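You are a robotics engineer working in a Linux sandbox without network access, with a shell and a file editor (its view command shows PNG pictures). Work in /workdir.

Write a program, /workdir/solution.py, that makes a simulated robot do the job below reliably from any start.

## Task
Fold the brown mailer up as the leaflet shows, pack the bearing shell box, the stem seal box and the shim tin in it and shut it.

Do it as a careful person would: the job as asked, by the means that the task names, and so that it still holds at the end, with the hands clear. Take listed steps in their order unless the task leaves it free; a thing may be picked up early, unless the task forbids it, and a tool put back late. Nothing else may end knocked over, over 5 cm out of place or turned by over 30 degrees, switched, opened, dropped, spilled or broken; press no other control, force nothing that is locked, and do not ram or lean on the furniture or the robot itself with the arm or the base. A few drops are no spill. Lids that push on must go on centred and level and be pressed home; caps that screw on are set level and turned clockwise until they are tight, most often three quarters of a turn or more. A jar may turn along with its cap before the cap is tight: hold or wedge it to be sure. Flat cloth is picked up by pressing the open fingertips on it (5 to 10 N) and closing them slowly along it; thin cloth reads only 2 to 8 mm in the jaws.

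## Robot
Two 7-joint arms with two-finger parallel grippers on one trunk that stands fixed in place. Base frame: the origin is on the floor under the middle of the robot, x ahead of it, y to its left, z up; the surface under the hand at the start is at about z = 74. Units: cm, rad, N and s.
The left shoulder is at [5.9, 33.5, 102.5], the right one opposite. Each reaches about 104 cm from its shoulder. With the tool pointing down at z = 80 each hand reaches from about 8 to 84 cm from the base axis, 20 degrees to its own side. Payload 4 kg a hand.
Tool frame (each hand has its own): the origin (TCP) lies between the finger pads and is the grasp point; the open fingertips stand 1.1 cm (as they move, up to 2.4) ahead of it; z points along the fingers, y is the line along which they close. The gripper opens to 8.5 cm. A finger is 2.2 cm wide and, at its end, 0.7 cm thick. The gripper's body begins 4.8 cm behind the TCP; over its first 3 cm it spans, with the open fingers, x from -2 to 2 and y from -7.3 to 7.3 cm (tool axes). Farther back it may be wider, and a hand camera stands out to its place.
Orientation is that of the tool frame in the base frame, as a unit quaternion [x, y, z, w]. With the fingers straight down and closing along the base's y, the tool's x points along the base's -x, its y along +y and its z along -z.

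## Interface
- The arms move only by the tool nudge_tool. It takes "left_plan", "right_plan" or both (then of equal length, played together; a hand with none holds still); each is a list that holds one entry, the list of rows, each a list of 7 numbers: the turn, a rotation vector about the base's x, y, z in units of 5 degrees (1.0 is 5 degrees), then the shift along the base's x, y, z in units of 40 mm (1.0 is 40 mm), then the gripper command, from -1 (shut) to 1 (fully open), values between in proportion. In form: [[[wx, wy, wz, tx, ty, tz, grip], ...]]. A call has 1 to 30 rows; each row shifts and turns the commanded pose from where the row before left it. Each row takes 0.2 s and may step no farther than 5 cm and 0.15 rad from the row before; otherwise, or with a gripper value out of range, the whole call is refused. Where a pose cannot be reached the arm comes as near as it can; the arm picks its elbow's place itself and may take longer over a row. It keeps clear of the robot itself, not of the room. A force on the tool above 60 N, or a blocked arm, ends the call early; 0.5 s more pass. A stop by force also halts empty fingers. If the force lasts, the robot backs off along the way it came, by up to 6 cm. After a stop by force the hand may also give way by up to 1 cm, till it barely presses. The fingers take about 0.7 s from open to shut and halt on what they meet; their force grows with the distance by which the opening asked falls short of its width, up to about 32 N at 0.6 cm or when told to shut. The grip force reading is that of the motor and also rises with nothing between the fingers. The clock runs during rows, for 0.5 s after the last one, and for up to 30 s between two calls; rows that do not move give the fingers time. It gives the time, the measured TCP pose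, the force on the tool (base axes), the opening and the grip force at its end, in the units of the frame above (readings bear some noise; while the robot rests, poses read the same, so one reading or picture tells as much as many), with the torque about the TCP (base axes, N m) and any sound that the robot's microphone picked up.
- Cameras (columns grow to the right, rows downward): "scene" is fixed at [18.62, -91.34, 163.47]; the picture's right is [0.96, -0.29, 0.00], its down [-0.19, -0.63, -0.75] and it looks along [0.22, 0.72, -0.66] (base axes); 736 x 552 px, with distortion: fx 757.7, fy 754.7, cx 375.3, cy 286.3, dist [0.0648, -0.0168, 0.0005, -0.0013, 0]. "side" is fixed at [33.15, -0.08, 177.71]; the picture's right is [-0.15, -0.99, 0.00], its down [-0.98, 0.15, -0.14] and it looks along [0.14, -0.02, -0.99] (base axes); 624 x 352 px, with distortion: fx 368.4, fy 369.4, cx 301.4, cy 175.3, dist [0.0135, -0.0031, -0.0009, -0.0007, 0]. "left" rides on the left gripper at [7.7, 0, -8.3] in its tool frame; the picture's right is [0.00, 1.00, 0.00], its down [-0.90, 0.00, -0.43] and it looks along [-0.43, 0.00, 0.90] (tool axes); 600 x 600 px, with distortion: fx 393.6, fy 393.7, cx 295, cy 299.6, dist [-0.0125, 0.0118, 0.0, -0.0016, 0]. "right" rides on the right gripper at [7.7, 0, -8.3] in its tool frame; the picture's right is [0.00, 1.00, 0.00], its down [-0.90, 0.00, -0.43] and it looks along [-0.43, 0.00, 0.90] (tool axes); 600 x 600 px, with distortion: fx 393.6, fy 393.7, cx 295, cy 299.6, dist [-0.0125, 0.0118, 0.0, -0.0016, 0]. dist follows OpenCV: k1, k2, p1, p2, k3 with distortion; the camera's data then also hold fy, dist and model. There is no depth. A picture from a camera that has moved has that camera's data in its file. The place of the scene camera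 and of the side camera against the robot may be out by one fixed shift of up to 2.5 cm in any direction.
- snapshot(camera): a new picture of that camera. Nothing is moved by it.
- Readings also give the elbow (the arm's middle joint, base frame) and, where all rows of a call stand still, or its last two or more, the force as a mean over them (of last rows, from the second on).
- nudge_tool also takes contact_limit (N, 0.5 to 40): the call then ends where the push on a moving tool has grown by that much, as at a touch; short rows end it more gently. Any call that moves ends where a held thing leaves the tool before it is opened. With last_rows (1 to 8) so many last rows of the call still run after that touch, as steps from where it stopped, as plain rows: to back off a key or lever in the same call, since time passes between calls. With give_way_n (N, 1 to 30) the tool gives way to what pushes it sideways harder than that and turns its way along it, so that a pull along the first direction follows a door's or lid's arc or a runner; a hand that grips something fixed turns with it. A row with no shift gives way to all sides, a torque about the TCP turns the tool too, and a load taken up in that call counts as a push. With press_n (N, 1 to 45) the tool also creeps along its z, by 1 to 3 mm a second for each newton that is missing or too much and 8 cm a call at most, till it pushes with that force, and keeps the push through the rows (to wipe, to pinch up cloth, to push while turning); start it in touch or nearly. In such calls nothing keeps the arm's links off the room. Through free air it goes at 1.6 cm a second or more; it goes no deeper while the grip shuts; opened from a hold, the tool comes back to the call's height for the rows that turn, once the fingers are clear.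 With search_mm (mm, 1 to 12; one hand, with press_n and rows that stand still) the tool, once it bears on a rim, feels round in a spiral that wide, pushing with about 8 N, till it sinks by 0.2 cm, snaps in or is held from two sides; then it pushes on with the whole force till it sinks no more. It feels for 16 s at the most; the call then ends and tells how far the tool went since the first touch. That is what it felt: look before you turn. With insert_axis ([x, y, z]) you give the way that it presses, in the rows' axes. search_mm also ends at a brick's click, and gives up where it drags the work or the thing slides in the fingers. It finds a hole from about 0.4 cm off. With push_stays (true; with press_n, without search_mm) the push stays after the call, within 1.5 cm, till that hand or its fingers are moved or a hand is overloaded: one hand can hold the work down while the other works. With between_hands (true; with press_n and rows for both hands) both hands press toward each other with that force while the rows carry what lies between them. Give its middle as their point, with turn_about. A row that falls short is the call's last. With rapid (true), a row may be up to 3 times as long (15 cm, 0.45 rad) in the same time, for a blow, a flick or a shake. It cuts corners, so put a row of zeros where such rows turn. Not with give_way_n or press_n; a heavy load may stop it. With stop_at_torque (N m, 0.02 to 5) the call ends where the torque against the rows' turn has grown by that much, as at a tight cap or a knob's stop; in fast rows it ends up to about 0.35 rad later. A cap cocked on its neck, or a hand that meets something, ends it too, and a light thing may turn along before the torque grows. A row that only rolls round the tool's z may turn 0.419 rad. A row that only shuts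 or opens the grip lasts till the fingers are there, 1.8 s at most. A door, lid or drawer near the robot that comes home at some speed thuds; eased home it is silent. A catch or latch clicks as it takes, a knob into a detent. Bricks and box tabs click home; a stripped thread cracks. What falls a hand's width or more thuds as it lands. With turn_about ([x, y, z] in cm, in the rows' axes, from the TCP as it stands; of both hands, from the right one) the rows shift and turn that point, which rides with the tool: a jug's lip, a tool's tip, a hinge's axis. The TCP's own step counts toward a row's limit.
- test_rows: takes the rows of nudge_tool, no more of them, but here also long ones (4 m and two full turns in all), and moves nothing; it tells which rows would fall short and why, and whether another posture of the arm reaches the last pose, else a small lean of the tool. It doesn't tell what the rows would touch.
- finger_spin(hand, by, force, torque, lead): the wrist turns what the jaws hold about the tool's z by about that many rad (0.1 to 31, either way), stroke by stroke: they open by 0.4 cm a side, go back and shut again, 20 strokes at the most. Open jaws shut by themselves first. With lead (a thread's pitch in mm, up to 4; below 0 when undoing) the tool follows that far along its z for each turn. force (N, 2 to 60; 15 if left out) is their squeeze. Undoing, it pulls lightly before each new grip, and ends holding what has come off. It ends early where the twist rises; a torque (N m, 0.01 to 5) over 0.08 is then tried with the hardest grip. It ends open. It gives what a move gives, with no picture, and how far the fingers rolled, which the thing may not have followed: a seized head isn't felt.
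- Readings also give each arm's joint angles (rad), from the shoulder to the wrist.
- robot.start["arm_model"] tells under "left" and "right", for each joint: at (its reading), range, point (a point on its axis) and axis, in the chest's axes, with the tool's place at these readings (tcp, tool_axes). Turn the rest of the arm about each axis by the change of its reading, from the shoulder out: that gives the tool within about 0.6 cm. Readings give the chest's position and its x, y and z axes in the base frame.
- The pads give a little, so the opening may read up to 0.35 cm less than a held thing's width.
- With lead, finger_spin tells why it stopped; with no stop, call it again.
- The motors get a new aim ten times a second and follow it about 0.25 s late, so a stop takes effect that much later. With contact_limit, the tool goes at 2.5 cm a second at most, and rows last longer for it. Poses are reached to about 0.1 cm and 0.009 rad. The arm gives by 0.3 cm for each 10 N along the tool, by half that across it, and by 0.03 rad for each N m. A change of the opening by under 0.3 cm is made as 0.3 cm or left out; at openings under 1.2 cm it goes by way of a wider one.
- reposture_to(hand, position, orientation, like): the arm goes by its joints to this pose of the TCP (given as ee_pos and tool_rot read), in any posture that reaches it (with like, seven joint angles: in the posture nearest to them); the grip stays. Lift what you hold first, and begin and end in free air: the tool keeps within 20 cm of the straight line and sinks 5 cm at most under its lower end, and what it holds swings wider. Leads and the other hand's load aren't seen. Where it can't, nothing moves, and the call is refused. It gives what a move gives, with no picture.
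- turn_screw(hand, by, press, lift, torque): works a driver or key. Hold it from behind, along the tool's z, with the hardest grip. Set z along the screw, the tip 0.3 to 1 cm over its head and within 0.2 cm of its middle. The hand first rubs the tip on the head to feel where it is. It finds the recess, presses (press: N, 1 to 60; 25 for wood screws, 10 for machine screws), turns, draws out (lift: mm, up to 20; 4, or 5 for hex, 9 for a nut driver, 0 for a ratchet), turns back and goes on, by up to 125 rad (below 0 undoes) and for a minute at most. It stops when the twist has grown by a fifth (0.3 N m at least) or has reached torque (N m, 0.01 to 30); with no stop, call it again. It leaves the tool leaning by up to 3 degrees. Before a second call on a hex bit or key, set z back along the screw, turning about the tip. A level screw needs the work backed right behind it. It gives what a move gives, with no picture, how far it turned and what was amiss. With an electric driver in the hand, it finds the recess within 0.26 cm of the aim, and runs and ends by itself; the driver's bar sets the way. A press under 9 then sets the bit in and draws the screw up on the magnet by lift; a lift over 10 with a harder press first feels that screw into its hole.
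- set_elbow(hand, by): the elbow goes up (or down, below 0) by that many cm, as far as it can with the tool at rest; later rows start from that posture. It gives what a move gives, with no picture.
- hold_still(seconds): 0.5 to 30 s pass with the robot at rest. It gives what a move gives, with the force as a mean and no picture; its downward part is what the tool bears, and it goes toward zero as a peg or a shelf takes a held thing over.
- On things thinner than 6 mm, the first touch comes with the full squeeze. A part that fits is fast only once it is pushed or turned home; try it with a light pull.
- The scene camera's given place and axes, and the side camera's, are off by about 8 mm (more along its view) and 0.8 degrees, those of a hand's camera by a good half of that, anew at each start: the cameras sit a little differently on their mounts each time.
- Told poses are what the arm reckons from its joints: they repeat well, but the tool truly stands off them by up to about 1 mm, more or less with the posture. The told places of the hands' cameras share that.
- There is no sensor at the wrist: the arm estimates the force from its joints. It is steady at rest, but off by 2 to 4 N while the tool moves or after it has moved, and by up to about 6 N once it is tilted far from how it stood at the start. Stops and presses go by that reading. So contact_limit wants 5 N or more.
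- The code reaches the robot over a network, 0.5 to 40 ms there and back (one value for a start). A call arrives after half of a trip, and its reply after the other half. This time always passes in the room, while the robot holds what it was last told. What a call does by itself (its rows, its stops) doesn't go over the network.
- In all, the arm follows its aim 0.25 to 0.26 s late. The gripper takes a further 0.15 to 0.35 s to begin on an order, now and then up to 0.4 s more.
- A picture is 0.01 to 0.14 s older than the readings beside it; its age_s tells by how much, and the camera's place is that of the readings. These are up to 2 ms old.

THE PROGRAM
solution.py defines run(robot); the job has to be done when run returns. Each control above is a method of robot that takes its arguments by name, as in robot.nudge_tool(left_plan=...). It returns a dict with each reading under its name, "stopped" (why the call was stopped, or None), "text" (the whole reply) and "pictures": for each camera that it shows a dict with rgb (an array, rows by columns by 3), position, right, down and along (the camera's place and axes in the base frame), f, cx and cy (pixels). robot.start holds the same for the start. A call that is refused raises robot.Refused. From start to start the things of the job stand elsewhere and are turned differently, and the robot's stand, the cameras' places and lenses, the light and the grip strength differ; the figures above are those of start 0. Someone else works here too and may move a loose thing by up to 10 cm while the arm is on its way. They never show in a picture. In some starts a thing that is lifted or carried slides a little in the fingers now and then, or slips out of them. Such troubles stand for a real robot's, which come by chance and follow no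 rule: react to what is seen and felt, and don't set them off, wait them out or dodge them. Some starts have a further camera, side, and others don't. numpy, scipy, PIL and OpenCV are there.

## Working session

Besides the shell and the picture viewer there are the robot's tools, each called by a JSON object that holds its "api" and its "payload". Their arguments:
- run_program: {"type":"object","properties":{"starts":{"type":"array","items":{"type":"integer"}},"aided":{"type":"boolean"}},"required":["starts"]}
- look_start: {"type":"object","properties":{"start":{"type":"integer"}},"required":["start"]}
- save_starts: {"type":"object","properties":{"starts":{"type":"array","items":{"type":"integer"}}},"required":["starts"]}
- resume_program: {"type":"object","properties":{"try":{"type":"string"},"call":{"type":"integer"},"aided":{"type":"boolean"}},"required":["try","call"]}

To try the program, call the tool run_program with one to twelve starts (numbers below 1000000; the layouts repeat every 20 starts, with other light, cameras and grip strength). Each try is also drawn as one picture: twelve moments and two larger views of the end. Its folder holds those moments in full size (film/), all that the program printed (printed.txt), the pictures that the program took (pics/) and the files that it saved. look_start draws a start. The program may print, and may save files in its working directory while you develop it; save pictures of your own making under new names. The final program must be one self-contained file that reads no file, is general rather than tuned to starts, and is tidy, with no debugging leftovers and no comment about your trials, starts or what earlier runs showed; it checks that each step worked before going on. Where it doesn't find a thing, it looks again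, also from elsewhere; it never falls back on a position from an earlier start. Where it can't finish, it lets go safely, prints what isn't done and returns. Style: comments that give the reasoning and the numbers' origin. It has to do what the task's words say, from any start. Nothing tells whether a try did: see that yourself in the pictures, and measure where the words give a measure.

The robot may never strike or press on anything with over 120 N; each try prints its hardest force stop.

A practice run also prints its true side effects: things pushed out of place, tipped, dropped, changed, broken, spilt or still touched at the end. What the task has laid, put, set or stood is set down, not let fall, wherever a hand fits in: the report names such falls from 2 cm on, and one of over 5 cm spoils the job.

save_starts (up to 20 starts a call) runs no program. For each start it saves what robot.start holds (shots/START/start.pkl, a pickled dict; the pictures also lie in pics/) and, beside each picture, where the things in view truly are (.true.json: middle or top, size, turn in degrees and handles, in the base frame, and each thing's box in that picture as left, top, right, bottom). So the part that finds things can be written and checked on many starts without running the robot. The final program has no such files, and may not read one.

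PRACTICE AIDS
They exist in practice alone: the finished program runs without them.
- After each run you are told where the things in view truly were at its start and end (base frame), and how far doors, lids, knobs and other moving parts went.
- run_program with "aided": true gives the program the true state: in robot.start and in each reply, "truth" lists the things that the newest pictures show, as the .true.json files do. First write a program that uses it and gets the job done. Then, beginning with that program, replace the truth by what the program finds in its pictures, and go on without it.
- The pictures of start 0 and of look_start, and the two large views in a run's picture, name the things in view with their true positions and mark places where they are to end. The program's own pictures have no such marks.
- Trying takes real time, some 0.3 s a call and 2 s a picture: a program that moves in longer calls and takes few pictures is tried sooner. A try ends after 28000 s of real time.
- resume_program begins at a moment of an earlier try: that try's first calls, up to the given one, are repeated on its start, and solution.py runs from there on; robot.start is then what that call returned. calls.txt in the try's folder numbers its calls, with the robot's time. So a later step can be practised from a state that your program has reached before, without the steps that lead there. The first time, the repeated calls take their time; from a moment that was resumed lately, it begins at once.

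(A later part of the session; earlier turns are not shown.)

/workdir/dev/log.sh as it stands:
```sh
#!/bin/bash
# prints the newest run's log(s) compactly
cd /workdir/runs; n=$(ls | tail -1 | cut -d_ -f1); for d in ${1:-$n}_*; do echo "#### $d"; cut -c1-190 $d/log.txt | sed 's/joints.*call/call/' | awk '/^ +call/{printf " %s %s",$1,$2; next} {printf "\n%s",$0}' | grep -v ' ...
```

```bash
cd /workdir; cat src/b_sight.py src/z_dev.py
```

```text
# The blank, in its own frame: origin under the floor's middle, x towards the lid, y to the left.
HALF_X, HALF_Y = 6.15, 10.32     # the floor's creases
WALL = 6.92                      # from a floor crease to the wall's top
TOP = .69                        # the strip between a side's outer and inner wall
CARD = .3


def side(part, hand):
    return NAME[hand] + ' ' + part


class Item:
    def __init__(self, name, size, slot, lean=0.0, offset=0.0):
        self.name, self.size, self.slot, self.lean, self.offset = name, vec(*size), slot, lean, offset
        self.round = size[0] == size[1]
        self.radius = size[0] / 2 if self.round else np.hypot(*size[:2]) / 2
        self.at = None


class Sight:
    def __init__(self, robot, arms):
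        self.box = self.edge = None
        self.arms = arms
        self.angles = {'front': 0, 'left outer': 0, 'right outer': 0}
        self.items = [Item('shim tin', (5.3, 5.3, 1.6), (2.5, -5.9), lean=-15),
                      Item('stem seal box', (7, 5, 1.7), (-1, 6.05)),
                      Item('bearing shell box', (8.5, 4.6, 1.7), (.3, -.55), offset=1.5)]

    def gather(self): D.look(self, 'survey', NAME, {})
    def find_blank(self): self.edge = edge(self)
    def calibrate(self): self.known = np.array([i.at.origin for i in self.items] + [self.box.point((0, y, 0)) for y in (-25, 25)])
    def follow(self, hands, expected): self.angles.update(expected); D.look(self, 'look', hands, expected)
    def spot(self, item, hand): return D.spot(self, item, hand)
    def bare_spots(self):
        return [vec(x, y, TABLE) for x in np.arange(self.edge + 8, self.box.origin[0] + 25) for y in np.arange(self.known[:, 1].min() - 3, self.known[:, 1].max() + 3)]

# ---------------------------------------------------------------- dev aids
import pickle
np.set_printoptions(precision=2,suppress=True,linewidth=200)
SHORT={'front wall':'F','back wall':'B','lid':'Lid','tuck flap':'T','left front ear':'lfe','right front ear':'rfe','left back ear':'lbe','right back ear':'rbe',
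 'left outer wall':'lo','right outer wall':'ro','left wall top':'lt','right wall top':'rt','left inner wall':'li','right inner wall':'ri','left lid wing':'lw','right lid wing':'rw'}
LONG={'F':'front','B':'back','Lid':'lid','T':'flap',**{h[0]+k:h+' '+v for h in ('left','right') for k,v in (('fe','front ear'),('be','back ear'),('o','outer'),('t','top'),('i','inner'),('w','wing'))}}
class Dev:
    def __init__(s,robot):
        s.r=robot; s.chunk=30; s.fr=None; s.only=None; s.calls=-1; s.pics={}; s.th={}; s.fresh={}; s.last=robot.start; s.start=robot.start; s.Refused=robot.Refused; s.keep(robot.start)
    def keep(s,r):
        s.calls+=1; t=r.get('truth') or []
        if isinstance(t,dict): t=t['things']
        s.fresh={x['name']:x for x in t}; s.th.update(s.fresh); s.last={**s.last,**r}
        for l in r['text'].split('\n'):
            if not l.startswith(('time_s','left_','right_','chest','truth','left joints allow','right joints allow','stops so far','taken')) and 'as much as was asked' not in l and 'left the tool' not in l and r is not s.start:
                print('  note:',l[:230])
        for h in ('left','right'):
            if r.get(h+'_elbow',[0,0,99])[2]<85: print('  LOW ELBOW',h,r[h+'_elbow'])
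        return r
    def __getattr__(s,n):
        f=getattr(s.r,n)
        return lambda **kw: s.keep(f(**kw))
    def snap(s,n,c): s.pics[n]=s.snapshot(camera=c)['pictures'][c]; s.pics[n]['truth']=s.fresh; s.pics[n]['gap']=s.last.get(c+'_finger_gap')
    def ang(s):
        a={SHORT[k[13:]]:v['now'] for k,v in s.fresh.items() if 'now' in v}; m=s.fresh.get('brown mailer')
        if m and m['tilt']<2:
            f=Frame(m['centre'][0],m['centre'][1],m['yaw']+90)
            w=[s.where(n) for n in('left lid wing','right lid wing')]
            if 'B' not in a and w[0] is not None and w[1] is not None and abs(a.get('Lid',0))<3:
                p=f.local((w[0]+w[1])/2); a['b']=np.degrees(np.arctan2(p[2]-.15,p[0]-6.15))
        for n,k in (('left back ear','B'),('right back ear','B'),('left front ear','F'),('right front ear','F')):
            t=s.fresh.get('brown mailer '+n)
            if t and k not in a and m and m['tilt']<2:
                ax=np.array(t['axis']); ax=ax*np.sign(ax[2]); ax=ax@turn(Z,m['yaw']+90)
                a[k]=np.degrees(np.arctan2(ax[2],ax[0]*(1 if k=='B' else -1))); a.pop('b',None)
        return a
    def frame(s):
        m=s.th['brown mailer']; a=m['yaw']+90
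        for n,sg in (('front wall',1),('back wall',1),('left outer wall',0),('right outer wall',0)):
            t=s.fresh.get('brown mailer '+n)
            if t:
                b=np.degrees(np.arctan2(t['axis'][1],t['axis'][0])); b=(b-a+45)%90-45+a; a=(a+b)/2; break
        return Frame(m['centre'][0],m['centre'][1],a)
    def show(s,tag,fr=None,only=None):
        m=s.fresh.get('brown mailer'); w=''
        if m: w='%s %.0f t%s'%(np.array(m['centre'])-[0,0,74] if fr is None else fr.local(m['centre']),m['yaw']+90-(fr.yaw if fr else 0),m['tilt'])
        print(tag,'t=%.0f'%s.last['time_s'],w,' '.join('%s=%.0f'%(k,v) for k,v in sorted(s.ang().items()) if abs(v)>=1.5 and (not s.only or k in s.only)),
              '| L',np.round(s.last['left_ft_force']).astype(int),'R',np.round(s.last['right_ft_force']).astype(int))
    def step(s,arms,plans):
        if s.chunk<30:
            h=list(plans)[0]; s.show('  %s g%.2f/%.2f'%(s.fr.local(arms.aim[h].tip).round(1),arms.gap(h),arms.aim[h].gap),s.fr)
    def watch(s,fr,n=30): s.fr=fr; s.chunk=n
    def where(s,n):
        t=s.fresh.get('brown mailer '+n); return None if t is None else np.array(t['centre'])
    def mark(s,t): print('--',t)
    def look(s,j,tag,hands,expected):
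        import sys
        who=sys._getframe(2).f_code.co_name; who=sys._getframe(3).f_code.co_name if who=='look' else who
        fresh={}; tag='%03d_%s_'%(len(s.pics),who)
        for h in hands:
            s.snap(tag+NAME[h][0],NAME[h]); fresh.update(s.fresh)
        s.fresh=fresh
        for h in hands: s.pics[tag+NAME[h][0]].update(truth=fresh,expected=dict(j.angles),before=None if j.box is None else (*j.box.origin[:2],j.box.yaw),hands={k:(j.arms.measured(k).tip,j.arms.measured(k).axes,j.arms.gap(k)) for k in NAME})
        j.box=s.frame(); a=s.ang()
        j.angles.update({LONG[k]:v for k,v in a.items() if k in LONG and v<175})
        for i in j.items:
            t=s.th.get(i.name)
            if t: i.at=Frame(*t['centre'][:2],t['yaw'])
        if len(hands)>1 and who!='survey': s.show('== '+tag); print('     joints',j.arms.read(LEFT,'joint angles'),j.arms.read(RIGHT,'joint angles'),'call',s.calls)
    def spot(s,j,i,h):
        n='%03d_%s'%(len(s.pics),i.name); s.snap(n,NAME[h]); t=s.fresh.get(i.name); s.pics[n]['hand']=h
        if t: i.at=Frame(*t['centre'][:2],t['yaw'])
        else: print('  UNSEEN',i.name)
        return True
    def save(s): pickle.dump(s.pics,open('probe.pkl','wb'))
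def run(robot):
    global D
    import sys,traceback
    out=sys.stdout; sys.stdout=open('log.txt','w',buffering=1)
    D=Dev(robot)
    try: test(Job(D))
    except Failed as e: print('FAILED',e); D.show('at fail')
    except Exception: print(traceback.format_exc()[-500:])
    finally:
        sys.stdout.close(); sys.stdout=out; D.save()
        print(''.join([l[:150] for l in open('log.txt') if 'joints' not in l][-1:]))
EDGES={(41,2,-15):30.5,(55,-7,3):42.5,(49,-10,9):35,(37,2,-20):24.5,(53,-15,21):39.7,(55,-3,-9):40.5,(56,2,8):40.2,(47,0,14):31.2,(49,3,2):29.8,(47,0,15.2):34.4,(38,-15,15):24.6,(42,-12,21):30,(45,-22,-7):30.1,(56,7,-9):40.2,(46,-3,-9):34.5,(54,0,-27):40.4,(49,6,34):35.3,(47,-8,-19):35.3,(42,-8,25):24.3,(45,-11,12):35.5}
def edge(j): return EDGES[min(EDGES,key=lambda k:np.linalg.norm(np.r_[j.box.origin[:2],j.box.yaw]-k))]
def resume(j,**a):
    j.sight.angles.update(a); D.look(j.sight,'start',NAME,{}); j.goal=j.box; j.flat_route=j.route=[]
```

```bash
cd /workdir; dev/log.sh 065 | sed -n '/start50/,$p' | cut -c1-175 | head -150
```

```text
#### 065_start50
plan (array([ 37.9, -15.1,  15. ]), array([ 36.06, -15.1 ,  15.  ]), array([ 36.06, -15.1 ,   4.  ])) [45. -8. 74.] -1 11.00246019143011
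-- making room
park shim tin [ 32.9 -41.   74. ] -> 53.6 -43.1 2.6700188177418798
  picked shim tin 5.32
  set False [ 0.   0.  -0.1] 5.32
-- making room
park stem seal box [53.8 16.7 74. ] -> 62.6 18.9 1.557224179774968
  picked stem seal box 5.01
  set False [ 0.   0.  -0.1] 5.01
-- making room
park bearing shell box [ 43.6 -42.1  74. ] -> 61.6 -36.1 1.9207652209609893
  picked bearing shell box 4.59
  set False [ 0.   0.  -0.1] 4.59
-- the front wall
== 018_front_wall_ t=113 [ 35.8 -15.1   0.1] 16 t0 F=180 | L [-2  0 -1] R [ 2 -1  1] call 68
held t=138 [ 0.1  -0.03  0.1 ] 0 t0 F=140 lfe=-11 rfe=-11 | L [-6  1  6] R [ 2 -2 24]
== 021_front_wall_ t=150 [ 35.9 -15.1   0.1] 16 t0 F=81 | L [-1  1  0] R [0 1 0] call 83
-- the back wall
held t=199 [-0.89 -0.26  0.5 ] 4 t2 B=150 F=81 lbe=-38 rbe=-35 ro=2 | L [-1  1  0] R [ 0 -1 30]
== 024_back_wall_ t=211 [ 34.4 -16.4   0.2] 13 t0 B=87 F=81 lbe=-18 rbe=-8 | L [ 1  0 -1] R [1 1 1] call 105
-- squaring the mailer up
== 027_square_up_ t=233 [44.6 -8.2  0.1] 0 t0 B=83 F=81 rbe=-8 | L [ 1 -1 -1] R [1 0 2] call 117
-- left ears
deep t=256 [-0.2 -0.1  0.2] 0 t0 B=76 F=86 lbe=137 | L [-1  0  0] R [2 1 3]
deep t=272 [-0.3  0.   0.2] 1 t0 B=76 F=86 lbe=79 lfe=146 | L [1 0 0] R [-1  1  4]
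== 030_ears_ t=284 [44.4 -8.1  0.1] 0 t0 B=77 F=81 lbe=79 lfe=84 | L [0 2 0] R [-1  1  1] call 138
== 032_ears_ t=286 [44.4 -8.1  0.1] 0 t0 B=77 F=81 lbe=79 lfe=84 rbe=-8 | L [ 1  0 -1] R [ 0 -1  4] call 141
-- right ears
deep t=309 [-0.5   0.11  0.2 ] 0 t0 B=73 F=86 lbe=79 lfe=84 rbe=145 | L [-1 -1  1] R [1 1 1]
deep t=324 [-0.6   0.01  0.1 ] -1 t0 B=73 F=86 lbe=79 lfe=84 rbe=84 rfe=137 | L [-2  2  4] R [ 3 -1  3]
== 035_ears_ t=336 [43.8 -8.2  0.1] -1 t0 B=73 F=82 lbe=79 lfe=84 rbe=84 rfe=79 | L [-1 -2 -1] R [2 2 0] call 163
== 037_ears_ t=337 [43.8 -8.2  0.1] -1 t0 B=73 F=82 lbe=79 lfe=84 rbe=84 rfe=79 | L [-1  0  1] R [3 1 1] call 166
-- raising the left wall
== 040_raise_side_ t=375 [45.  -8.1  0.1] 0 t0 B=76 F=82 lfe=84 lo=45 rbe=83 rfe=79 | L [-2  0  0] R [2 0 2] call 185
-- raising the right wall
== 043_raise_side_ t=410 [44.6 -8.2  0.1] 0 t0 F=82 lfe=84 lo=44 rfe=79 ro=45 | L [ 0 -2  0] R [ 2 -1  2] call 202
-- rolling the left wall
hold t=438 [-0.1 -0.   0.2] 0 t0 B=86 F=88 lfe=84 rbe=84 rfe=84 ro=43 | L [-1 -3 -1] R [4 0 1]
158 t=452 [-0.1 -0.   0.2] 0 t0 B=84 F=88 lbe=90 lfe=90 li=78 lo=90 lt=78 rbe=84 rfe=84 ro=43 | L [ 0 -1  3] R [0 2 1]
0.92 t=454 [-0.1 -0.1  0.2] 0 t0 B=84 F=88 lbe=90 lfe=90 li=110 lo=90 lt=70 rbe=84 rfe=84 ro=43 | L [ 0 -1  2] R [ 1 -1  2]
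down 0.92 [ 1.28 10.1   1.95] t=456 [-0.1 -0.1  0.2] 0 t0 B=84 F=88 lbe=90 lfe=90 li=110 lo=90 lt=70 rbe=84 rfe=84 ro=43 | L [-1  0  0] R [0 0 4]
palm 1.43 [1.42 9.95 1.22] t=461 [-0.1 -0.   0.2] 0 t0 B=84 F=88 lbe=90 lfe=90 li=106 lo=90 lt=70 rbe=84 rfe=84 ro=43 | L [-2  0  4] R [0 2 0]
0.92 t=465 [-0.1 -0.   0.2] 0 t0 B=83 F=88 lbe=90 lfe=90 li=113 lo=90 lt=67 rbe=84 rfe=84 ro=43 | L [4 1 0] R [1 0 3]
down 0.92 [ 1.61 10.12  1.91] t=467 [-0.1 -0.   0.2] 0 t0 B=84 F=88 lbe=90 lfe=90 li=113 lo=90 lt=67 rbe=84 rfe=84 ro=43 | L [0 0 3] R [0 0 0]
palm 1.43 [1.34 9.95 1.2 ] t=472 [-0.  -0.   0.2] 0 t0 B=83 F=88 lbe=90 lfe=90 li=107 lo=90 lt=70 rbe=84 rfe=84 ro=43 | L [0 0 2] R [1 2 1]
0.92 t=475 [-0.  -0.   0.2] 0 t0 B=83 F=88 lbe=90 lfe=90 li=114 lo=90 lt=66 rbe=84 rfe=84 ro=43 | L [0 0 1] R [0 2 1]
down 0.92 [ 1.62 10.08  1.94] t=477 [ 0.  -0.1  0.2] 0 t0 B=83 F=88 lbe=90 lfe=90 li=114 lo=90 lt=66 rbe=84 rfe=84 ro=43 | L [0 1 0] R [1 1 2]
palm 1.40 [1.34 9.98 1.2 ] t=482 [-0.1 -0.   0.2] 0 t0 B=83 F=88 lbe=90 lfe=90 li=106 lo=90 lt=69 rbe=84 rfe=84 ro=43 | L [1 0 2] R [1 2 1]
== 046_roll_side_ t=494 [44.6 -8.1  0.1] 0 t0 F=82 lfe=84 li=68 lo=50 lt=41 rfe=79 ro=43 | L [-2  0  0] R [2 1 0] call 239
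rolling the left wall: not done yet
hold t=521 [0.  0.  0.2] 0 t0 B=86 F=88 lfe=85 rbe=84 rfe=84 ro=42 | L [ 0 -2  0] R [0 3 1]
  note: stopped in row 12 (left hand): the force on the tool passed its limit at 63 N (the readings are from after the stop); the commanded pose is now the measured one
rolling the left wall: a move was stopped: stopped in row 12 (left hand): the force on the tool passed its limit at 63 N (the readings are from after the stop); the commanded 
== 049_back_off_ t=548 [44.6 -8.1  0.1] 0 t0 F=82 lfe=84 li=35 lo=41 lt=55 rfe=79 ro=42 | L [ 0 -1  0] R [2 2 0] call 262
hold t=574 [0.2 0.  0.2] 0 t0 B=87 F=88 lfe=84 rbe=84 rfe=84 ro=42 | L [-1  0  0] R [0 2 0]
158 t=589 [0.2 0.  0.2] 0 t0 B=88 F=88 lbe=92 lfe=88 li=83 lt=85 rbe=84 rfe=84 ro=42 | L [ 1 -3  2] R [0 2 2]
0.31 t=591 [0.1 0.  0.2] 0 t0 B=87 F=88 lbe=91 lfe=91 li=85 lt=85 rbe=84 rfe=84 ro=42 | L [ 3 -4  0] R [0 3 1]
down 0.31 [1.56 9.87 1.87] t=593 [ 0.1 -0.1  0.2] 0 t0 B=88 F=88 lbe=91 lfe=91 li=86 lt=84 rbe=84 rfe=84 ro=42 | L [ 0 -1  0] R [2 0 2]
palm 1.40 [1.49 9.83 0.75] t=598 [0.2 0.1 0.2] 1 t0 B=86 F=88 lbe=94 lfe=90 li=93 lo=2 lt=88 rbe=84 rfe=83 ro=42 | L [1 0 3] R [0 2 0]
0.31 t=602 [0.2 0.  0.2] 0 t0 B=82 F=88 lbe=91 lfe=91 li=88 lt=83 rbe=84 rfe=84 ro=42 | L [2 0 0] R [ 0  1 -1]
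down 0.31 [1.63 9.95 1.63] t=604 [0.2 0.  0.2] 0 t0 B=85 F=88 lbe=91 lfe=91 li=88 lt=85 rbe=84 rfe=84 ro=42 | L [1 0 0] R [3 0 3]
palm 1.57 [1.46 9.78 0.68] t=608 [0.2 0.2 0.1] 1 t0 B=83 F=88 lbe=94 lfe=90 li=94 lt=86 rbe=84 rfe=84 ro=42 | L [-3 -2 26] R [3 2 2]
0.31 t=612 [0.2 0.  0.2] 0 t0 B=81 F=88 lbe=90 lfe=90 li=88 lt=82 rbe=84 rfe=84 ro=42 | L [1 0 0] R [-1  2  2]
down 0.31 [ 1.48 10.    1.81] t=614 [0.2 0.  0.2] 0 t0 B=84 F=89 lbe=91 lfe=91 li=88 lt=83 rbe=84 rfe=84 ro=42 | L [2 0 0] R [-1  2  2]
palm 1.57 [1.51 9.79 0.66] t=619 [0.2 0.1 0.1] 0 t0 B=83 F=88 lbe=94 lfe=90 li=96 lt=85 rbe=84 rfe=84 ro=42 | L [-6 -1 25] R [1 6 1]
== 052_roll_side_ t=632 [44.8 -8.   0.1] 0 t0 B=80 F=82 lfe=84 li=48 lt=54 rbe=84 rfe=79 ro=42 | L [-2 -2  1] R [2 0 2] call 299
-- rolling the right wall
hold t=660 [-0.1  0.   0.2] -1 t0 B=86 F=88 lbe=79 lfe=84 li=48 lo=12 lt=54 rfe=83 | L [-1  0 -2] R [2 0 2]
158 t=674 [-0.2  0.   0.2] -1 t0 B=85 F=88 lbe=79 lfe=84 lo=12 rbe=90 rfe=90 ri=61 ro=90 rt=95 | L [-2  0 -1] R [1 0 0]
0.92 t=677 [-0.2  0.   0.2] -1 t0 B=85 F=88 lbe=79 lfe=84 lo=12 rbe=90 rfe=90 ri=109 ro=90 rt=71 | L [-2 -1  1] R [2 2 8]
down 0.92 [  1.76 -10.     2.16] t=679 [-0.2  0.   0.2] -1 t0 B=85 F=88 lbe=79 lfe=84 lo=12 rbe=90 rfe=90 ri=108 ro=90 rt=72 | L [0 0 0] R [2 0 2]
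  note: heard: click, click
palm 1.40 [ 1.41 -9.89  0.95] t=683 [-0.2  0.   0.2] -1 t0 B=88 F=88 lbe=79 lfe=84 lo=12 rbe=90 rfe=90 ri=87 ro=90 rt=92 | L [-2  0 -1] R [-1 -1  3]
== 055_roll_side_ t=696 [44.6 -8.1  0.1] -1 t0 F=88 lfe=84 li=48 lt=54 rfe=90 ri=88 ro=90 rt=92 | L [-1 -1  0] R [1 1 1] call 326
-- packing the shim tin
  picked shim tin 5.32
  set False [ 0.   0.  -0.1] 5.32
== 061_pack_ t=727 [44.6 -8.1  0.1] -1 t0 B=88 F=88 lfe=84 li=48 lt=54 rbe=90 rfe=90 ri=88 ro=90 rt=92 | L [0 0 0] R [3 0 0] call 350
  in box shim tin [ 2.48 -5.77  0.  ] 174.78646934884173
-- packing the stem seal box
  picked stem seal box 5.01
  set False [ 0.   0.  -0.1] 5.01
== 067_pack_ t=759 [44.6 -8.9  0.1] 0 t0 B=88 F=88 lbe=79 lfe=84 li=48 lt=55 rfe=90 ri=88 ro=90 rt=92 | L [-1  0  0] R [0 1 1] call 374
  in box stem seal box [-1.   5.7  0. ] -180.0
-- packing the bearing shell box
  picked bearing shell box 4.65
  set True [-0.05 -0.03 -0.08] 4.65
== 073_pack_ t=784 [44.6 -8.9  0.1] 0 t0 B=88 F=88 lbe=79 lfe=84 li=48 lt=55 rfe=90 ri=88 ro=90 rt=92 | L [-1  0  1] R [2 0 0] call 394
  in box bearing shell box [ 0.2 -0.6  0. ] -180.0
-- left wing
deep t=837 [ 0.  -0.2  0.2] -1 t0 B=90 F=89 T=66 lbe=78 lw=156 rbe=90 rfe=90 ri=88 ro=90 rt=91 | L [-2  1  0] R [ 0 -1  1]
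== 076_lid_flaps_ t=855 [44.6 -8.9  0.1] 0 t0 F=89 T=66 lfe=84 li=48 lt=54 lw=91 rfe=90 ri=88 ro=90 rt=91 | L [-1  0 -1] R [2 0 0] call 420
-- right wing
deep t=879 [-0.1  0.1  0.1] 0 t0 B=90 F=89 T=66 lbe=78 lfe=84 rbe=90 ri=88 ro=90 rt=91 rw=154 | L [1 1 2] R [ 3 -2  0]
== 079_lid_flaps_ t=897 [44.5 -9.   0.1] -1 t0 F=89 T=66 lfe=84 li=48 lt=54 lw=91 rfe=90 ri=88 ro=90 rt=91 rw=90 | L [-1 -1  0] R [3 2 2] call 438
-- shutting the lid
caught t=909 [0.  0.  0.1] -0 t0 B=91 F=89 Lid=9 T=83 lbe=78 lfe=84 li=48 lo=9 lt=54 lw=91 rw=90 | L [0 1 0] R [3 1 2]
35 g5.43/5.37 t=912 [0.  0.  0.1] -0 t0 B=91 F=89 Lid=32 T=88 lbe=78 lfe=84 li=48 lo=6 lw=91 rt=91 rw=90 | L [-1 -2 -2] R [1 2 5]
51 g5.32/5.29 t=914 [0.  0.  0.1] -0 t0 B=91 F=89 Lid=48 T=104 lbe=78 lfe=84 li=48 lo=6 lw=91 rt=91 rw=90 | L [-1 -1 -2] R [-1  1  3]
64 g5.07/4.91 t=916 [0.1 0.  0.1] -0 t0 B=91 F=89 Lid=60 T=108 lbe=78 lfe=84 lo=6 lw=91 rfe=90 rt=91 rw=90 | L [-1 -1 -1] R [0 0 4]
75 g4.51/4.62 t=918 [0.1 0.  0.1] -0 t0 B=91 F=89 Lid=72 T=102 lbe=78 lfe=84 lw=91 rfe=90 ri=88 rt=91 rw=90 | L [-2 -1  0] R [1 1 1]
held t=928 [0.1 0.  0.1] -0 t0 B=91 F=89 Lid=89 T=90 lbe=78 lfe=84 lw=91 rfe=90 ri=88 rt=91 rw=90 | L [-1 -1  0] R [0 0 2]
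== 081_shut_lid_ t=933 [44.6 -9.   0.1] -1 t0 B=91 F=89 lbe=78 lfe=84 li=48 lt=54 lw=91 rbe=90 rfe=90 ri=88 ro=90 rt=91 rw=90 | L [-2  0 -2] R [ 2  0 -1] call 453
#### 065_start58
plan (array([41.6 , -7.9 , 25.27]), array([35.63, -7.9 , 25.27]), array([35.63, -7.9 ,  4.  ])) [45.  -7.9 74. ] -1 21.268717195318175
-- making room
park shim tin [ 60.5 -27.4  74. ] -> 66.3 -30.5 1.6716841517347678
  picked shim tin 5.28
  set False [ 0.   0.  -0.1] 5.28
-- making room
-- making room
park bearing shell box [ 46.1 -35.5  74. ] -> 56.3 -38.5 1.674887305018487
  picked bearing shell box 4.6
  set False [ 0.   0.  -0.1] 4.6
-- the front wall
== 015_front_wall_ t=87 [36.8 -8.   0.1] 27 t0  | L [0 0 0] R [-1  3  1] call 53
== 018_front_wall_ t=98 [35.6 -8.   0.1] 27 t0  | L [-1  0 -1] R [-2  2  0] call 62
held t=123 [0.05 0.09 0.1 ] 0 t0 F=140 lfe=-12 rfe=-12 | L [-7 -3  7] R [-2  1 24]
== 021_front_wall_ t=134 [35.6 -7.9  0.1] 27 t0 F=82 | L [-1 -1 -1] R [-1  1  0] call 77
-- the back wall
held t=184 [-0.66 -0.46  0.5 ] 2 t2 B=150 F=81 lbe=-37 rbe=-35 ro=2 | L [-1  0 -2] R [ 0  0 23]
== 024_back_wall_ t=196 [34.2 -9.2  0.2] 11 t0 B=87 F=81 lbe=-17 rbe=-10 | L [ 0  0 -1] R [-1  1  0] call 99
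-- squaring the mailer up
== 027_square_up_ t=217 [45.  -7.9  0.1] 0 t0 B=83 F=81 rbe=-10 | L [-1 -2 -1] R [-1  1  2] call 111
-- left ears
deep t=240 [-0.2 -0.1  0.2] -1 t0 B=75 F=86 lbe=139 | L [-3  0  0] R [ 0 -1 -1]
deep t=255 [-0.3  0.   0.2] 0 t0 B=76 F=86 lbe=80 lfe=141 | L [ 1  0 -1] R [-2  1  1]
== 030_ears_ t=267 [44.8 -7.8  0.1] 0 t0 B=76 F=82 lbe=80 lfe=82 | L [-1 -1 -1] R [-1  0  0] call 132
== 032_ears_ t=268 [44.8 -7.8  0.1] 0 t0 B=76 F=82 lbe=80 lfe=82 rbe=-10 | L [-1  0 -2] R [-1  2  1] call 135
-- right ears
deep t=293 [0.2 0.1 0.2] 0 t0 B=80 F=86 lbe=80 lfe=81 rbe=140 | L [ 1  0 -1] R [-1  1  1]
deep t=308 [ 0.1 -0.   0.2] 0 t0 B=79 F=86 lbe=80 lfe=81 rbe=81 rfe=147 | L [-1 -1 -1] R [-1  0  0]
== 035_ears_ t=320 [44.9 -7.8  0.1] 0 t0 B=79 F=82 lbe=80 lfe=81 rbe=81 rfe=85 | L [-1 -1 -1] R [-1  1  0] call 157
== 037_ears_ t=322 [44.9 -7.8  0.1] 0 t0 B=79 F=82 lbe=80 lfe=81 rbe=81 rfe=85 | L [-1 -1 -1] R [-2  2  1] call 160
-- raising the left wall
== 040_raise_side_ t=359 [44.9 -7.8  0.1] 0 t0 B=78 F=82 lfe=82 lo=45 rbe=80 rfe=84 | L [ 0 -2 -2] R [-1  1  1] call 178
-- raising the right wall
== 043_raise_side_ t=396 [45.1 -7.7  0.1] 0 t0 F=82 lfe=82 lo=44 rfe=85 ro=46 | L [ 0  0 -2] R [-1  2  0] call 195
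-- rolling the left wall
hold t=423 [-0.1  0.   0.2] 0 t0 B=85 F=88 lfe=84 rbe=82 rfe=85 ro=44 | L [ 0 -1 -2] R [-2  0  0]
158 t=438 [-0.1  0.   0.2] 0 t0 B=83 F=88 lbe=89 lfe=90 li=75 lo=89 lt=83 rbe=81 rfe=85 ro=44 | L [ 0 -2  1] R [-2  2  1]
0.92 t=440 [-0.1  0.   0.2] 0 t0 B=83 F=88 lbe=90 lfe=90 li=110 lo=90 lt=70 rbe=81 rfe=85 ro=44 | L [ 0 -3  2] R [-1  2  2]
down 0.92 [1.65 9.96 2.  ] t=442 [-0.1  0.   0.2] 0 t0 B=83 F=88 lbe=90 lfe=90 li=109 lo=90 lt=71 rbe=81 rfe=85 ro=44 | L [-1 -2 -1] R [0 2 1]
palm 1.44 [ 1.42 10.04  1.29] t=446 [-0.1  0.   0.1] 0 t0 B=83 F=88 lbe=90 lfe=90 li=109 lo=90 lt=69 rbe=81 rfe=85 ro=44 | L [-1 -1  3] R [1 2 0]
0.92 t=450 [-0.1  0.1  0.2] 0 t0 B=83 F=88 lbe=90 lfe=90 li=111 lo=90 lt=69 rbe=81 rfe=85 ro=44 | L [-1 -5 -2] R [0 6 1]
down 0.92 [ 1.53 10.04  1.83] t=452 [-0.1  0.1  0.2] 0 t0 B=83 F=88 lbe=90 lfe=90 li=109 lo=90 lt=71 rbe=81 rfe=85 ro=44 | L [-1 -3 -1] R [-1  4  0]
palm 1.48 [ 1.44 10.14  1.27] t=456 [-0.1  0.1  0.1] 0 t0 B=83 F=88 lbe=90 lfe=90 li=108 lo=90 lt=69 rbe=81 rfe=85 ro=44 | L [-2 -2  3] R [-2  3  2]
0.92 t=460 [-0.1  0.1  0.2] 0 t0 B=83 F=88 lbe=90 lfe=90 li=111 lo=90 lt=69 rbe=81 rfe=85 ro=44 | L [ 1 -2 -2] R [-3 -1  1]
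down 0.92 [ 1.62 10.06  1.95] t=462 [-0.1  0.1  0.2] 0 t0 B=83 F=88 lbe=90 lfe=90 li=111 lo=90 lt=69 rbe=81 rfe=85 ro=44 | L [-1  0 -2] R [-3  1  2]
```

```bash
cd /workdir; dev/log.sh 065 | sed -n '/start58/,$p' | cut -c1-175 | sed -n '38,75p' | grep -v '^0\.\|^down'; echo; dev/log.sh 065 | sed -n '/start43/,/start50/p' | grep -A7 'rolling\|####' | cut -c1-175 | grep -v 'making\|picked\|set \|park\|plan'
```

```text
158 t=438 [-0.1  0.   0.2] 0 t0 B=83 F=88 lbe=89 lfe=90 li=75 lo=89 lt=83 rbe=81 rfe=85 ro=44 | L [ 0 -2  1] R [-2  2  1]
palm 1.44 [ 1.42 10.04  1.29] t=446 [-0.1  0.   0.1] 0 t0 B=83 F=88 lbe=90 lfe=90 li=109 lo=90 lt=69 rbe=81 rfe=85 ro=44 | L [-1 -1  3] R [1 2 0]
palm 1.48 [ 1.44 10.14  1.27] t=456 [-0.1  0.1  0.1] 0 t0 B=83 F=88 lbe=90 lfe=90 li=108 lo=90 lt=69 rbe=81 rfe=85 ro=44 | L [-2 -2  3] R [-2  3  2]
palm 1.44 [1.39 9.96 1.27] t=466 [-0.1  0.1  0.1] 0 t0 B=83 F=88 lbe=90 lfe=90 li=108 lo=90 lt=69 rbe=81 rfe=85 ro=44 | L [-2  0  2] R [-1  1  3]
== 046_roll_side_ t=478 [45.1 -7.5  0.1] 0 t0 F=82 lfe=82 li=66 lo=50 lt=44 rfe=85 ro=44 | L [ 0  0 -2] R [-2  1  1] call 232
rolling the left wall: not done yet
hold t=505 [0.1 0.  0.2] 0 t0 B=86 F=87 lfe=84 rbe=82 rfe=85 ro=44 | L [ 0  0 -1] R [0 1 1]
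  note: stopped in row 12 (left hand): the force on the tool passed its limit at 61 N (the readings are from after the stop); the commanded pose is now the measured one
rolling the left wall: a move was stopped: stopped in row 12 (left hand): the force on the tool passed its limit at 61 N (the readings are from after the stop); the commanded 
== 049_back_off_ t=531 [45.  -7.5  0.1] 0 t0 F=82 lfe=82 li=7 lo=42 lt=71 rfe=85 ro=43 | L [ 0 -2 -2] R [-1  1  1] call 255
hold t=558 [0.1 0.  0.2] 0 t0 B=86 F=88 lfe=84 rbe=82 rfe=85 ro=43 | L [-1  0 -1] R [-1  1  0]
158 t=573 [-0.1  0.   0.2] 0 t0 B=82 F=89 lbe=87 lfe=84 li=29 lt=101 rbe=81 rfe=85 ro=43 | L [ 4 -2  9] R [-3 -1  0]
palm 1.28 [1.46 9.2  0.71] t=582 [-0.3  0.6  0.1] 2 t0 B=82 F=88 lbe=106 lfe=97 li=67 lt=85 rbe=81 rfe=85 ro=43 | L [-1 -6 28] R [-3  8  0]
palm 1.28 [1.35 9.2  0.76] t=592 [-0.4  0.5  0.1] 2 t0 B=82 F=88 lbe=104 lfe=95 li=73 lt=79 rbe=81 rfe=85 ro=43 | L [-3 -7 28] R [ 0 10  0]
palm 1.28 [1.4  9.28 0.74] t=602 [-0.4  0.4  0.1] 2 t0 B=82 F=88 lbe=102 lfe=94 li=79 lt=73 rbe=81 rfe=85 ro=43 | L [-2 -5 27] R [-1  7  1]
== 052_roll_side_ t=615 [44.7 -7.6  0.1] 1 t0 B=81 F=82 lbe=80 lfe=82 li=26 lt=70 rfe=85 ro=43 | L [ 1  0 -2] R [-1  2  1] call 292
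-- rolling the right wall
hold t=642 [ 0.1 -0.   0.1] 0 t0 B=84 F=87 lbe=80 lfe=81 li=26 lo=12 lt=70 rfe=85 | L [ 0  0 -1] R [1 2 1]
158 t=656 [ 0.1 -0.   0.2] 0 t0 B=83 F=87 lbe=80 lfe=81 lo=12 rbe=89 rfe=89 ri=82 ro=89 rt=77 | L [ 0  0 -1] R [0 3 1]
palm 1.48 [  1.39 -10.16   1.29] t=664 [ 0.1 -0.1  0.2] 0 t0 B=83 F=87 lbe=80 lfe=81 lo=12 rbe=90 rfe=90 ri=110 ro=90 rt=69 | L [ 1 -2 -1] R [-1  1  4]
palm 1.44 [  1.44 -10.1    1.28] t=674 [ 0.1 -0.1  0.2] 0 t0 B=83 F=87 lbe=80 lfe=81 lo=12 rbe=90 rfe=90 ri=109 ro=90 rt=69 | L [ 0 -1 -1] R [-1  1  3]

#### 065_start43
--
-- rolling the left wall
hold t=370 [-0.1 -0.   0.2] 0 t0 B=86 F=88 lfe=85 rbe=82 rfe=84 ro=43 | L [-1  0 -1] R [-1  0  0]
158 t=384 [0.  0.  0.1] 0 t0 B=84 F=88 lbe=90 lfe=90 li=72 lo=90 lt=90 rbe=81 rfe=84 ro=43 | L [0 0 4] R [-2  0  1]
0.92 t=387 [-0.1  0.1  0.2] 0 t0 B=84 F=88 lbe=90 lfe=90 li=110 lo=90 lt=70 rbe=81 rfe=84 ro=43 | L [ 0 -2  9] R [-3  2  2]
down 0.96 [ 1.31 10.14  1.17] t=389 [-0.1  0.1  0.2] 0 t0 B=84 F=88 lbe=90 lfe=90 li=102 lo=90 lt=78 rbe=81 rfe=84 ro=43 | L [0 0 0] R [-1  1  1]
  note: heard: click, click
palm 1.44 [1.5  9.97 1.13] t=393 [-0.1  0.1  0.2] 0 t0 B=87 F=88 lbe=90 lfe=90 li=90 lo=90 lt=90 rbe=83 rfe=84 ro=42 | L [-1  1  3] R [-3  1  0]
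== 042_roll_side_ t=405 [44.4  1.8  0.1] 0 t0 F=88 lfe=90 li=90 lo=90 lt=90 rfe=84 ro=42 | L [ 0 -1  1] R [-2  0  1] call 202
-- rolling the right wall
hold t=415 [-0.2 -0.   0.2] 0 t0 B=87 F=89 lbe=90 lfe=90 li=90 lo=90 lt=90 rbe=83 rfe=85 | L [0 1 0] R [-1  0  0]
158 t=430 [-0.1  0.   0.2] 0 t0 B=88 F=89 lfe=90 li=90 lo=90 lt=90 rbe=90 rfe=90 ri=58 ro=90 rt=99 | L [ 0 -1 -1] R [0 1 1]
0.92 t=432 [-0.1  0.   0.2] 0 t0 B=88 F=89 lfe=90 li=90 lo=90 lt=90 rbe=90 rfe=90 ri=108 ro=90 rt=72 | L [ 1 -2  0] R [-2  0  6]
  note: heard: click, click
down 0.92 [  1.55 -10.03   1.78] t=435 [-0.2 -0.   0.2] 0 t0 B=88 F=89 lbe=90 lfe=90 li=90 lo=90 lt=90 rbe=90 rfe=90 ri=99 ro=90 rt=81 | L [1 0 0] R [-2  0 -1]
palm 1.44 [  1.42 -10.02   1.  ] t=439 [-0.1  0.   0.2] 0 t0 B=89 F=89 lbe=90 lfe=90 li=90 lo=90 lt=90 rbe=90 rfe=90 ri=87 ro=90 rt=93 | L [-1  1  1] R [-1 -1  4]
== 045_roll_side_ t=451 [44.3  1.8  0.1] 0 t0 F=89 lfe=90 li=90 lo=90 lt=90 rfe=90 ri=87 ro=90 rt=93 | L [-1 -1  0] R [-2  2  2] call 225
--
#### 065_start46
-- the front wall
== 009_front_wall_ t=28 [51.1  2.2  0.1] 11 t0 F=180 | L [ 0  0 -1] R [-2  0 -1] call 23
held t=54 [ 0.1  -0.02  0.1 ] 0 t0 F=139 lfe=-9 rfe=-9 | L [-1  4 25] R [-12  -5  10]
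--
-- rolling the left wall
hold t=346 [ 0.1 -0.1  0.2] 0 t0 B=86 F=88 lfe=86 rbe=82 rfe=84 ro=43 | L [ 1  1 -2] R [ 0  1 -2]
158 t=361 [ 0.1 -0.1  0.1] 0 t0 B=85 F=88 lbe=90 lfe=90 li=68 lo=90 lt=93 rbe=81 rfe=84 ro=43 | L [-1  3 11] R [ 2 -2 -1]
2.08 t=364 [0.1 0.1 0.1] 0 t0 B=85 F=87 lbe=90 lfe=90 li=92 lo=89 lt=78 rbe=81 rfe=83 ro=43 | L [-2 -4 11] R [ 3  3 -1]
down 1.68 [1.28 9.78 1.26] t=366 [0.1 0.1 0.2] 0 t0 B=85 F=87 lbe=90 lfe=90 li=101 lo=90 lt=72 rbe=81 rfe=83 ro=43 | L [-1 -2  3] R [ 0  0 -1]
  note: heard: click, click
palm 1.44 [ 1.54 10.17  1.13] t=370 [0.1 0.1 0.1] 0 t0 B=87 F=88 lbe=90 lfe=90 li=87 lo=90 lt=92 rbe=83 rfe=84 ro=42 | L [-2 -1  2] R [ 0  0 -1]
== 037_roll_side_ t=383 [49.1  2.   0.1] 0 t0 F=88 lfe=90 li=87 lo=90 lt=92 rfe=84 ro=42 | L [0 0 0] R [ 0  1 -2] call 184
-- rolling the right wall
hold t=393 [0.  0.  0.2] 0 t0 B=87 F=88 lbe=90 lfe=90 li=87 lo=90 lt=92 rbe=83 rfe=84 | L [-1  0  0] R [-1 -2 -2]
158 t=407 [ 0.  -0.1  0.2] 0 t0 B=88 F=88 lfe=90 li=87 lo=90 lt=92 rbe=90 rfe=90 ri=56 ro=90 rt=99 | L [ 0  0 -1] R [0 3 0]
0.92 t=410 [0.  0.  0.1] 0 t0 B=88 F=88 lfe=90 li=87 lo=90 lt=92 rbe=90 rfe=90 ri=107 ro=90 rt=73 | L [-1 -2  0] R [0 2 5]
  note: heard: click, click
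down 0.92 [ 1.8  -9.99  1.3 ] t=412 [0.  0.  0.2] 0 t0 B=89 F=88 lbe=90 lfe=90 li=87 lo=90 lt=92 rbe=90 rfe=90 ri=99 ro=90 rt=81 | L [ 1 -1  0] R [-5 -3 25]
palm 1.44 [ 1.61 -9.9   1.11] t=417 [0.  0.  0.2] 0 t0 B=89 F=88 lbe=90 lfe=90 li=87 lo=90 lt=92 rbe=90 rfe=90 ri=87 ro=90 rt=93 | L [-1  1  0] R [-2  0  3]
== 040_roll_side_ t=430 [49.1  2.   0.1] 0 t0 F=89 lfe=90 li=87 lo=90 lt=92 rfe=90 ri=87 ro=90 rt=93 | L [0 0 0] R [ 0  0 -2] call 207
--
#### 065_start50
```

```bash
cd /workdir; dev/log.sh 065 | sed -n '/start41/,/start43/p' | cut -c1-175 | tail -28; ls runs/065_start50 runs/065_start50/film; ls start0 start0/pics
```

```text
held t=167 [-0.44 -0.52  0.5 ] -3 t2 B=150 F=80 lbe=-36 lo=2 | L [-2 -1 14] R [-1  0  0]
== 021_back_wall_ t=179 [52.  -7.2  0.1] 0 t0 B=87 F=80 rbe=-17 | L [1 0 0] R [0 3 0] call 91
-- squaring the mailer up
== 024_square_up_ t=196 [52.  -7.2  0.1] 0 t0 B=85 F=80 rbe=-17 | L [-1  0  0] R [1 0 0] call 102
-- left ears
deep t=218 [-0.5 -0.   0.1] 0 t0 B=73 F=86 lbe=144 | L [-1  0  3] R [-1 -4  3]
deep t=233 [-0.6 -0.   0.2] 1 t0 B=73 F=86 lbe=83 lfe=138 | L [0 1 1] R [-1  0  3]
== 027_ears_ t=246 [51.4 -7.2  0.2] 0 t0 B=74 F=81 lbe=83 lfe=80 rbe=-16 | L [ 1 -1  2] R [0 0 1] call 123
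== 029_ears_ t=247 [51.4 -7.2  0.2] 0 t0 B=74 F=81 lbe=83 lfe=80 rbe=-16 | L [-1  0  1] R [-1  1  1] call 126
-- right ears
deep t=271 [ 0.1 -0.   0.2] -0 t0 B=82 F=86 lbe=83 lfe=79 rbe=-32 | L [1 0 1] R [1 1 1]
deep t=286 [ 0.1 -0.   0.2] -0 t0 B=80 F=86 lbe=83 lfe=79 rbe=-32 rfe=152 | L [-2  0  2] R [2 1 0]
== 032_ears_ t=299 [51.5 -7.2  0.1] 0 t0 B=80 F=81 lbe=83 lfe=79 rfe=88 | L [0 0 2] R [ 0  0 -1] call 148
== 034_ears_ t=301 [51.5 -7.2  0.1] 0 t0 B=80 F=81 lbe=83 lfe=79 rbe=-31 rfe=88 | L [ 0 -1  2] R [0 0 1] call 151
right ears: not done yet
deep t=324 [0.1 0.  0.2] 0 t0 B=82 F=86 lbe=83 lfe=79 rbe=-33 rfe=88 | L [0 0 1] R [1 2 1]
deep t=339 [0.1 0.  0.2] 0 t0 B=82 F=86 lbe=83 lfe=79 rbe=-33 rfe=151 | L [0 3 1] R [ 0 -1  1]
== 037_ears_ t=351 [51.6 -7.3  0.1] 0 t0 B=81 F=81 lbe=83 lfe=79 rfe=89 | L [-1 -1  2] R [-1  0 -1] call 173
== 039_ears_ t=352 [51.6 -7.3  0.1] 0 t0 B=81 F=81 lbe=83 lfe=79 rbe=-33 rfe=89 | L [ 0 -1  0] R [0 0 0] call 176
right ears: not done yet
deep t=376 [0.1 0.  0.2] 0 t0 B=82 F=86 lbe=83 lfe=79 rbe=-34 rfe=89 | L [2 1 1] R [0 1 1]
deep t=391 [0.1 0.  0.2] 0 t0 B=81 F=86 lbe=83 lfe=79 rbe=-34 rfe=149 | L [0 0 1] R [ 0 -2  0]
== 042_ears_ t=403 [51.7 -7.2  0.1] 0 t0 B=81 F=81 lbe=83 lfe=79 rfe=89 | L [0 1 0] R [-1 -1  0] call 198
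== 044_ears_ t=404 [51.7 -7.2  0.1] 0 t0 B=81 F=81 lbe=83 lfe=79 rbe=-34 rfe=89 | L [ 1 -1  1] R [0 1 2] call 201
right ears: not done yet
FAILED right ears
at fail t=406 [51.7 -7.2  0.1] 0 t0 B=81 F=81 lbe=83 lfe=79 rfe=89 | L [1 0 2] R [0 1 2]
#### 065_start43
runs/065_start50:
calls.txt
film
film.png
log.txt
pics
printed.txt
probe.pkl
solution.py

runs/065_start50/film:
00_0s.png
01_39s.png
02_81s.png
03_105s.png
04_160s.png
05_211s.png
06_300s.png
07_379s.png
08_527s.png
09_656s.png
10_855s.png
11_933s.png
start0:
pics

start0/pics:
000_left.json
000_left.png
000_right.json
000_right.png
000_scene.json
000_scene.png
000_side.json
000_side.png
```

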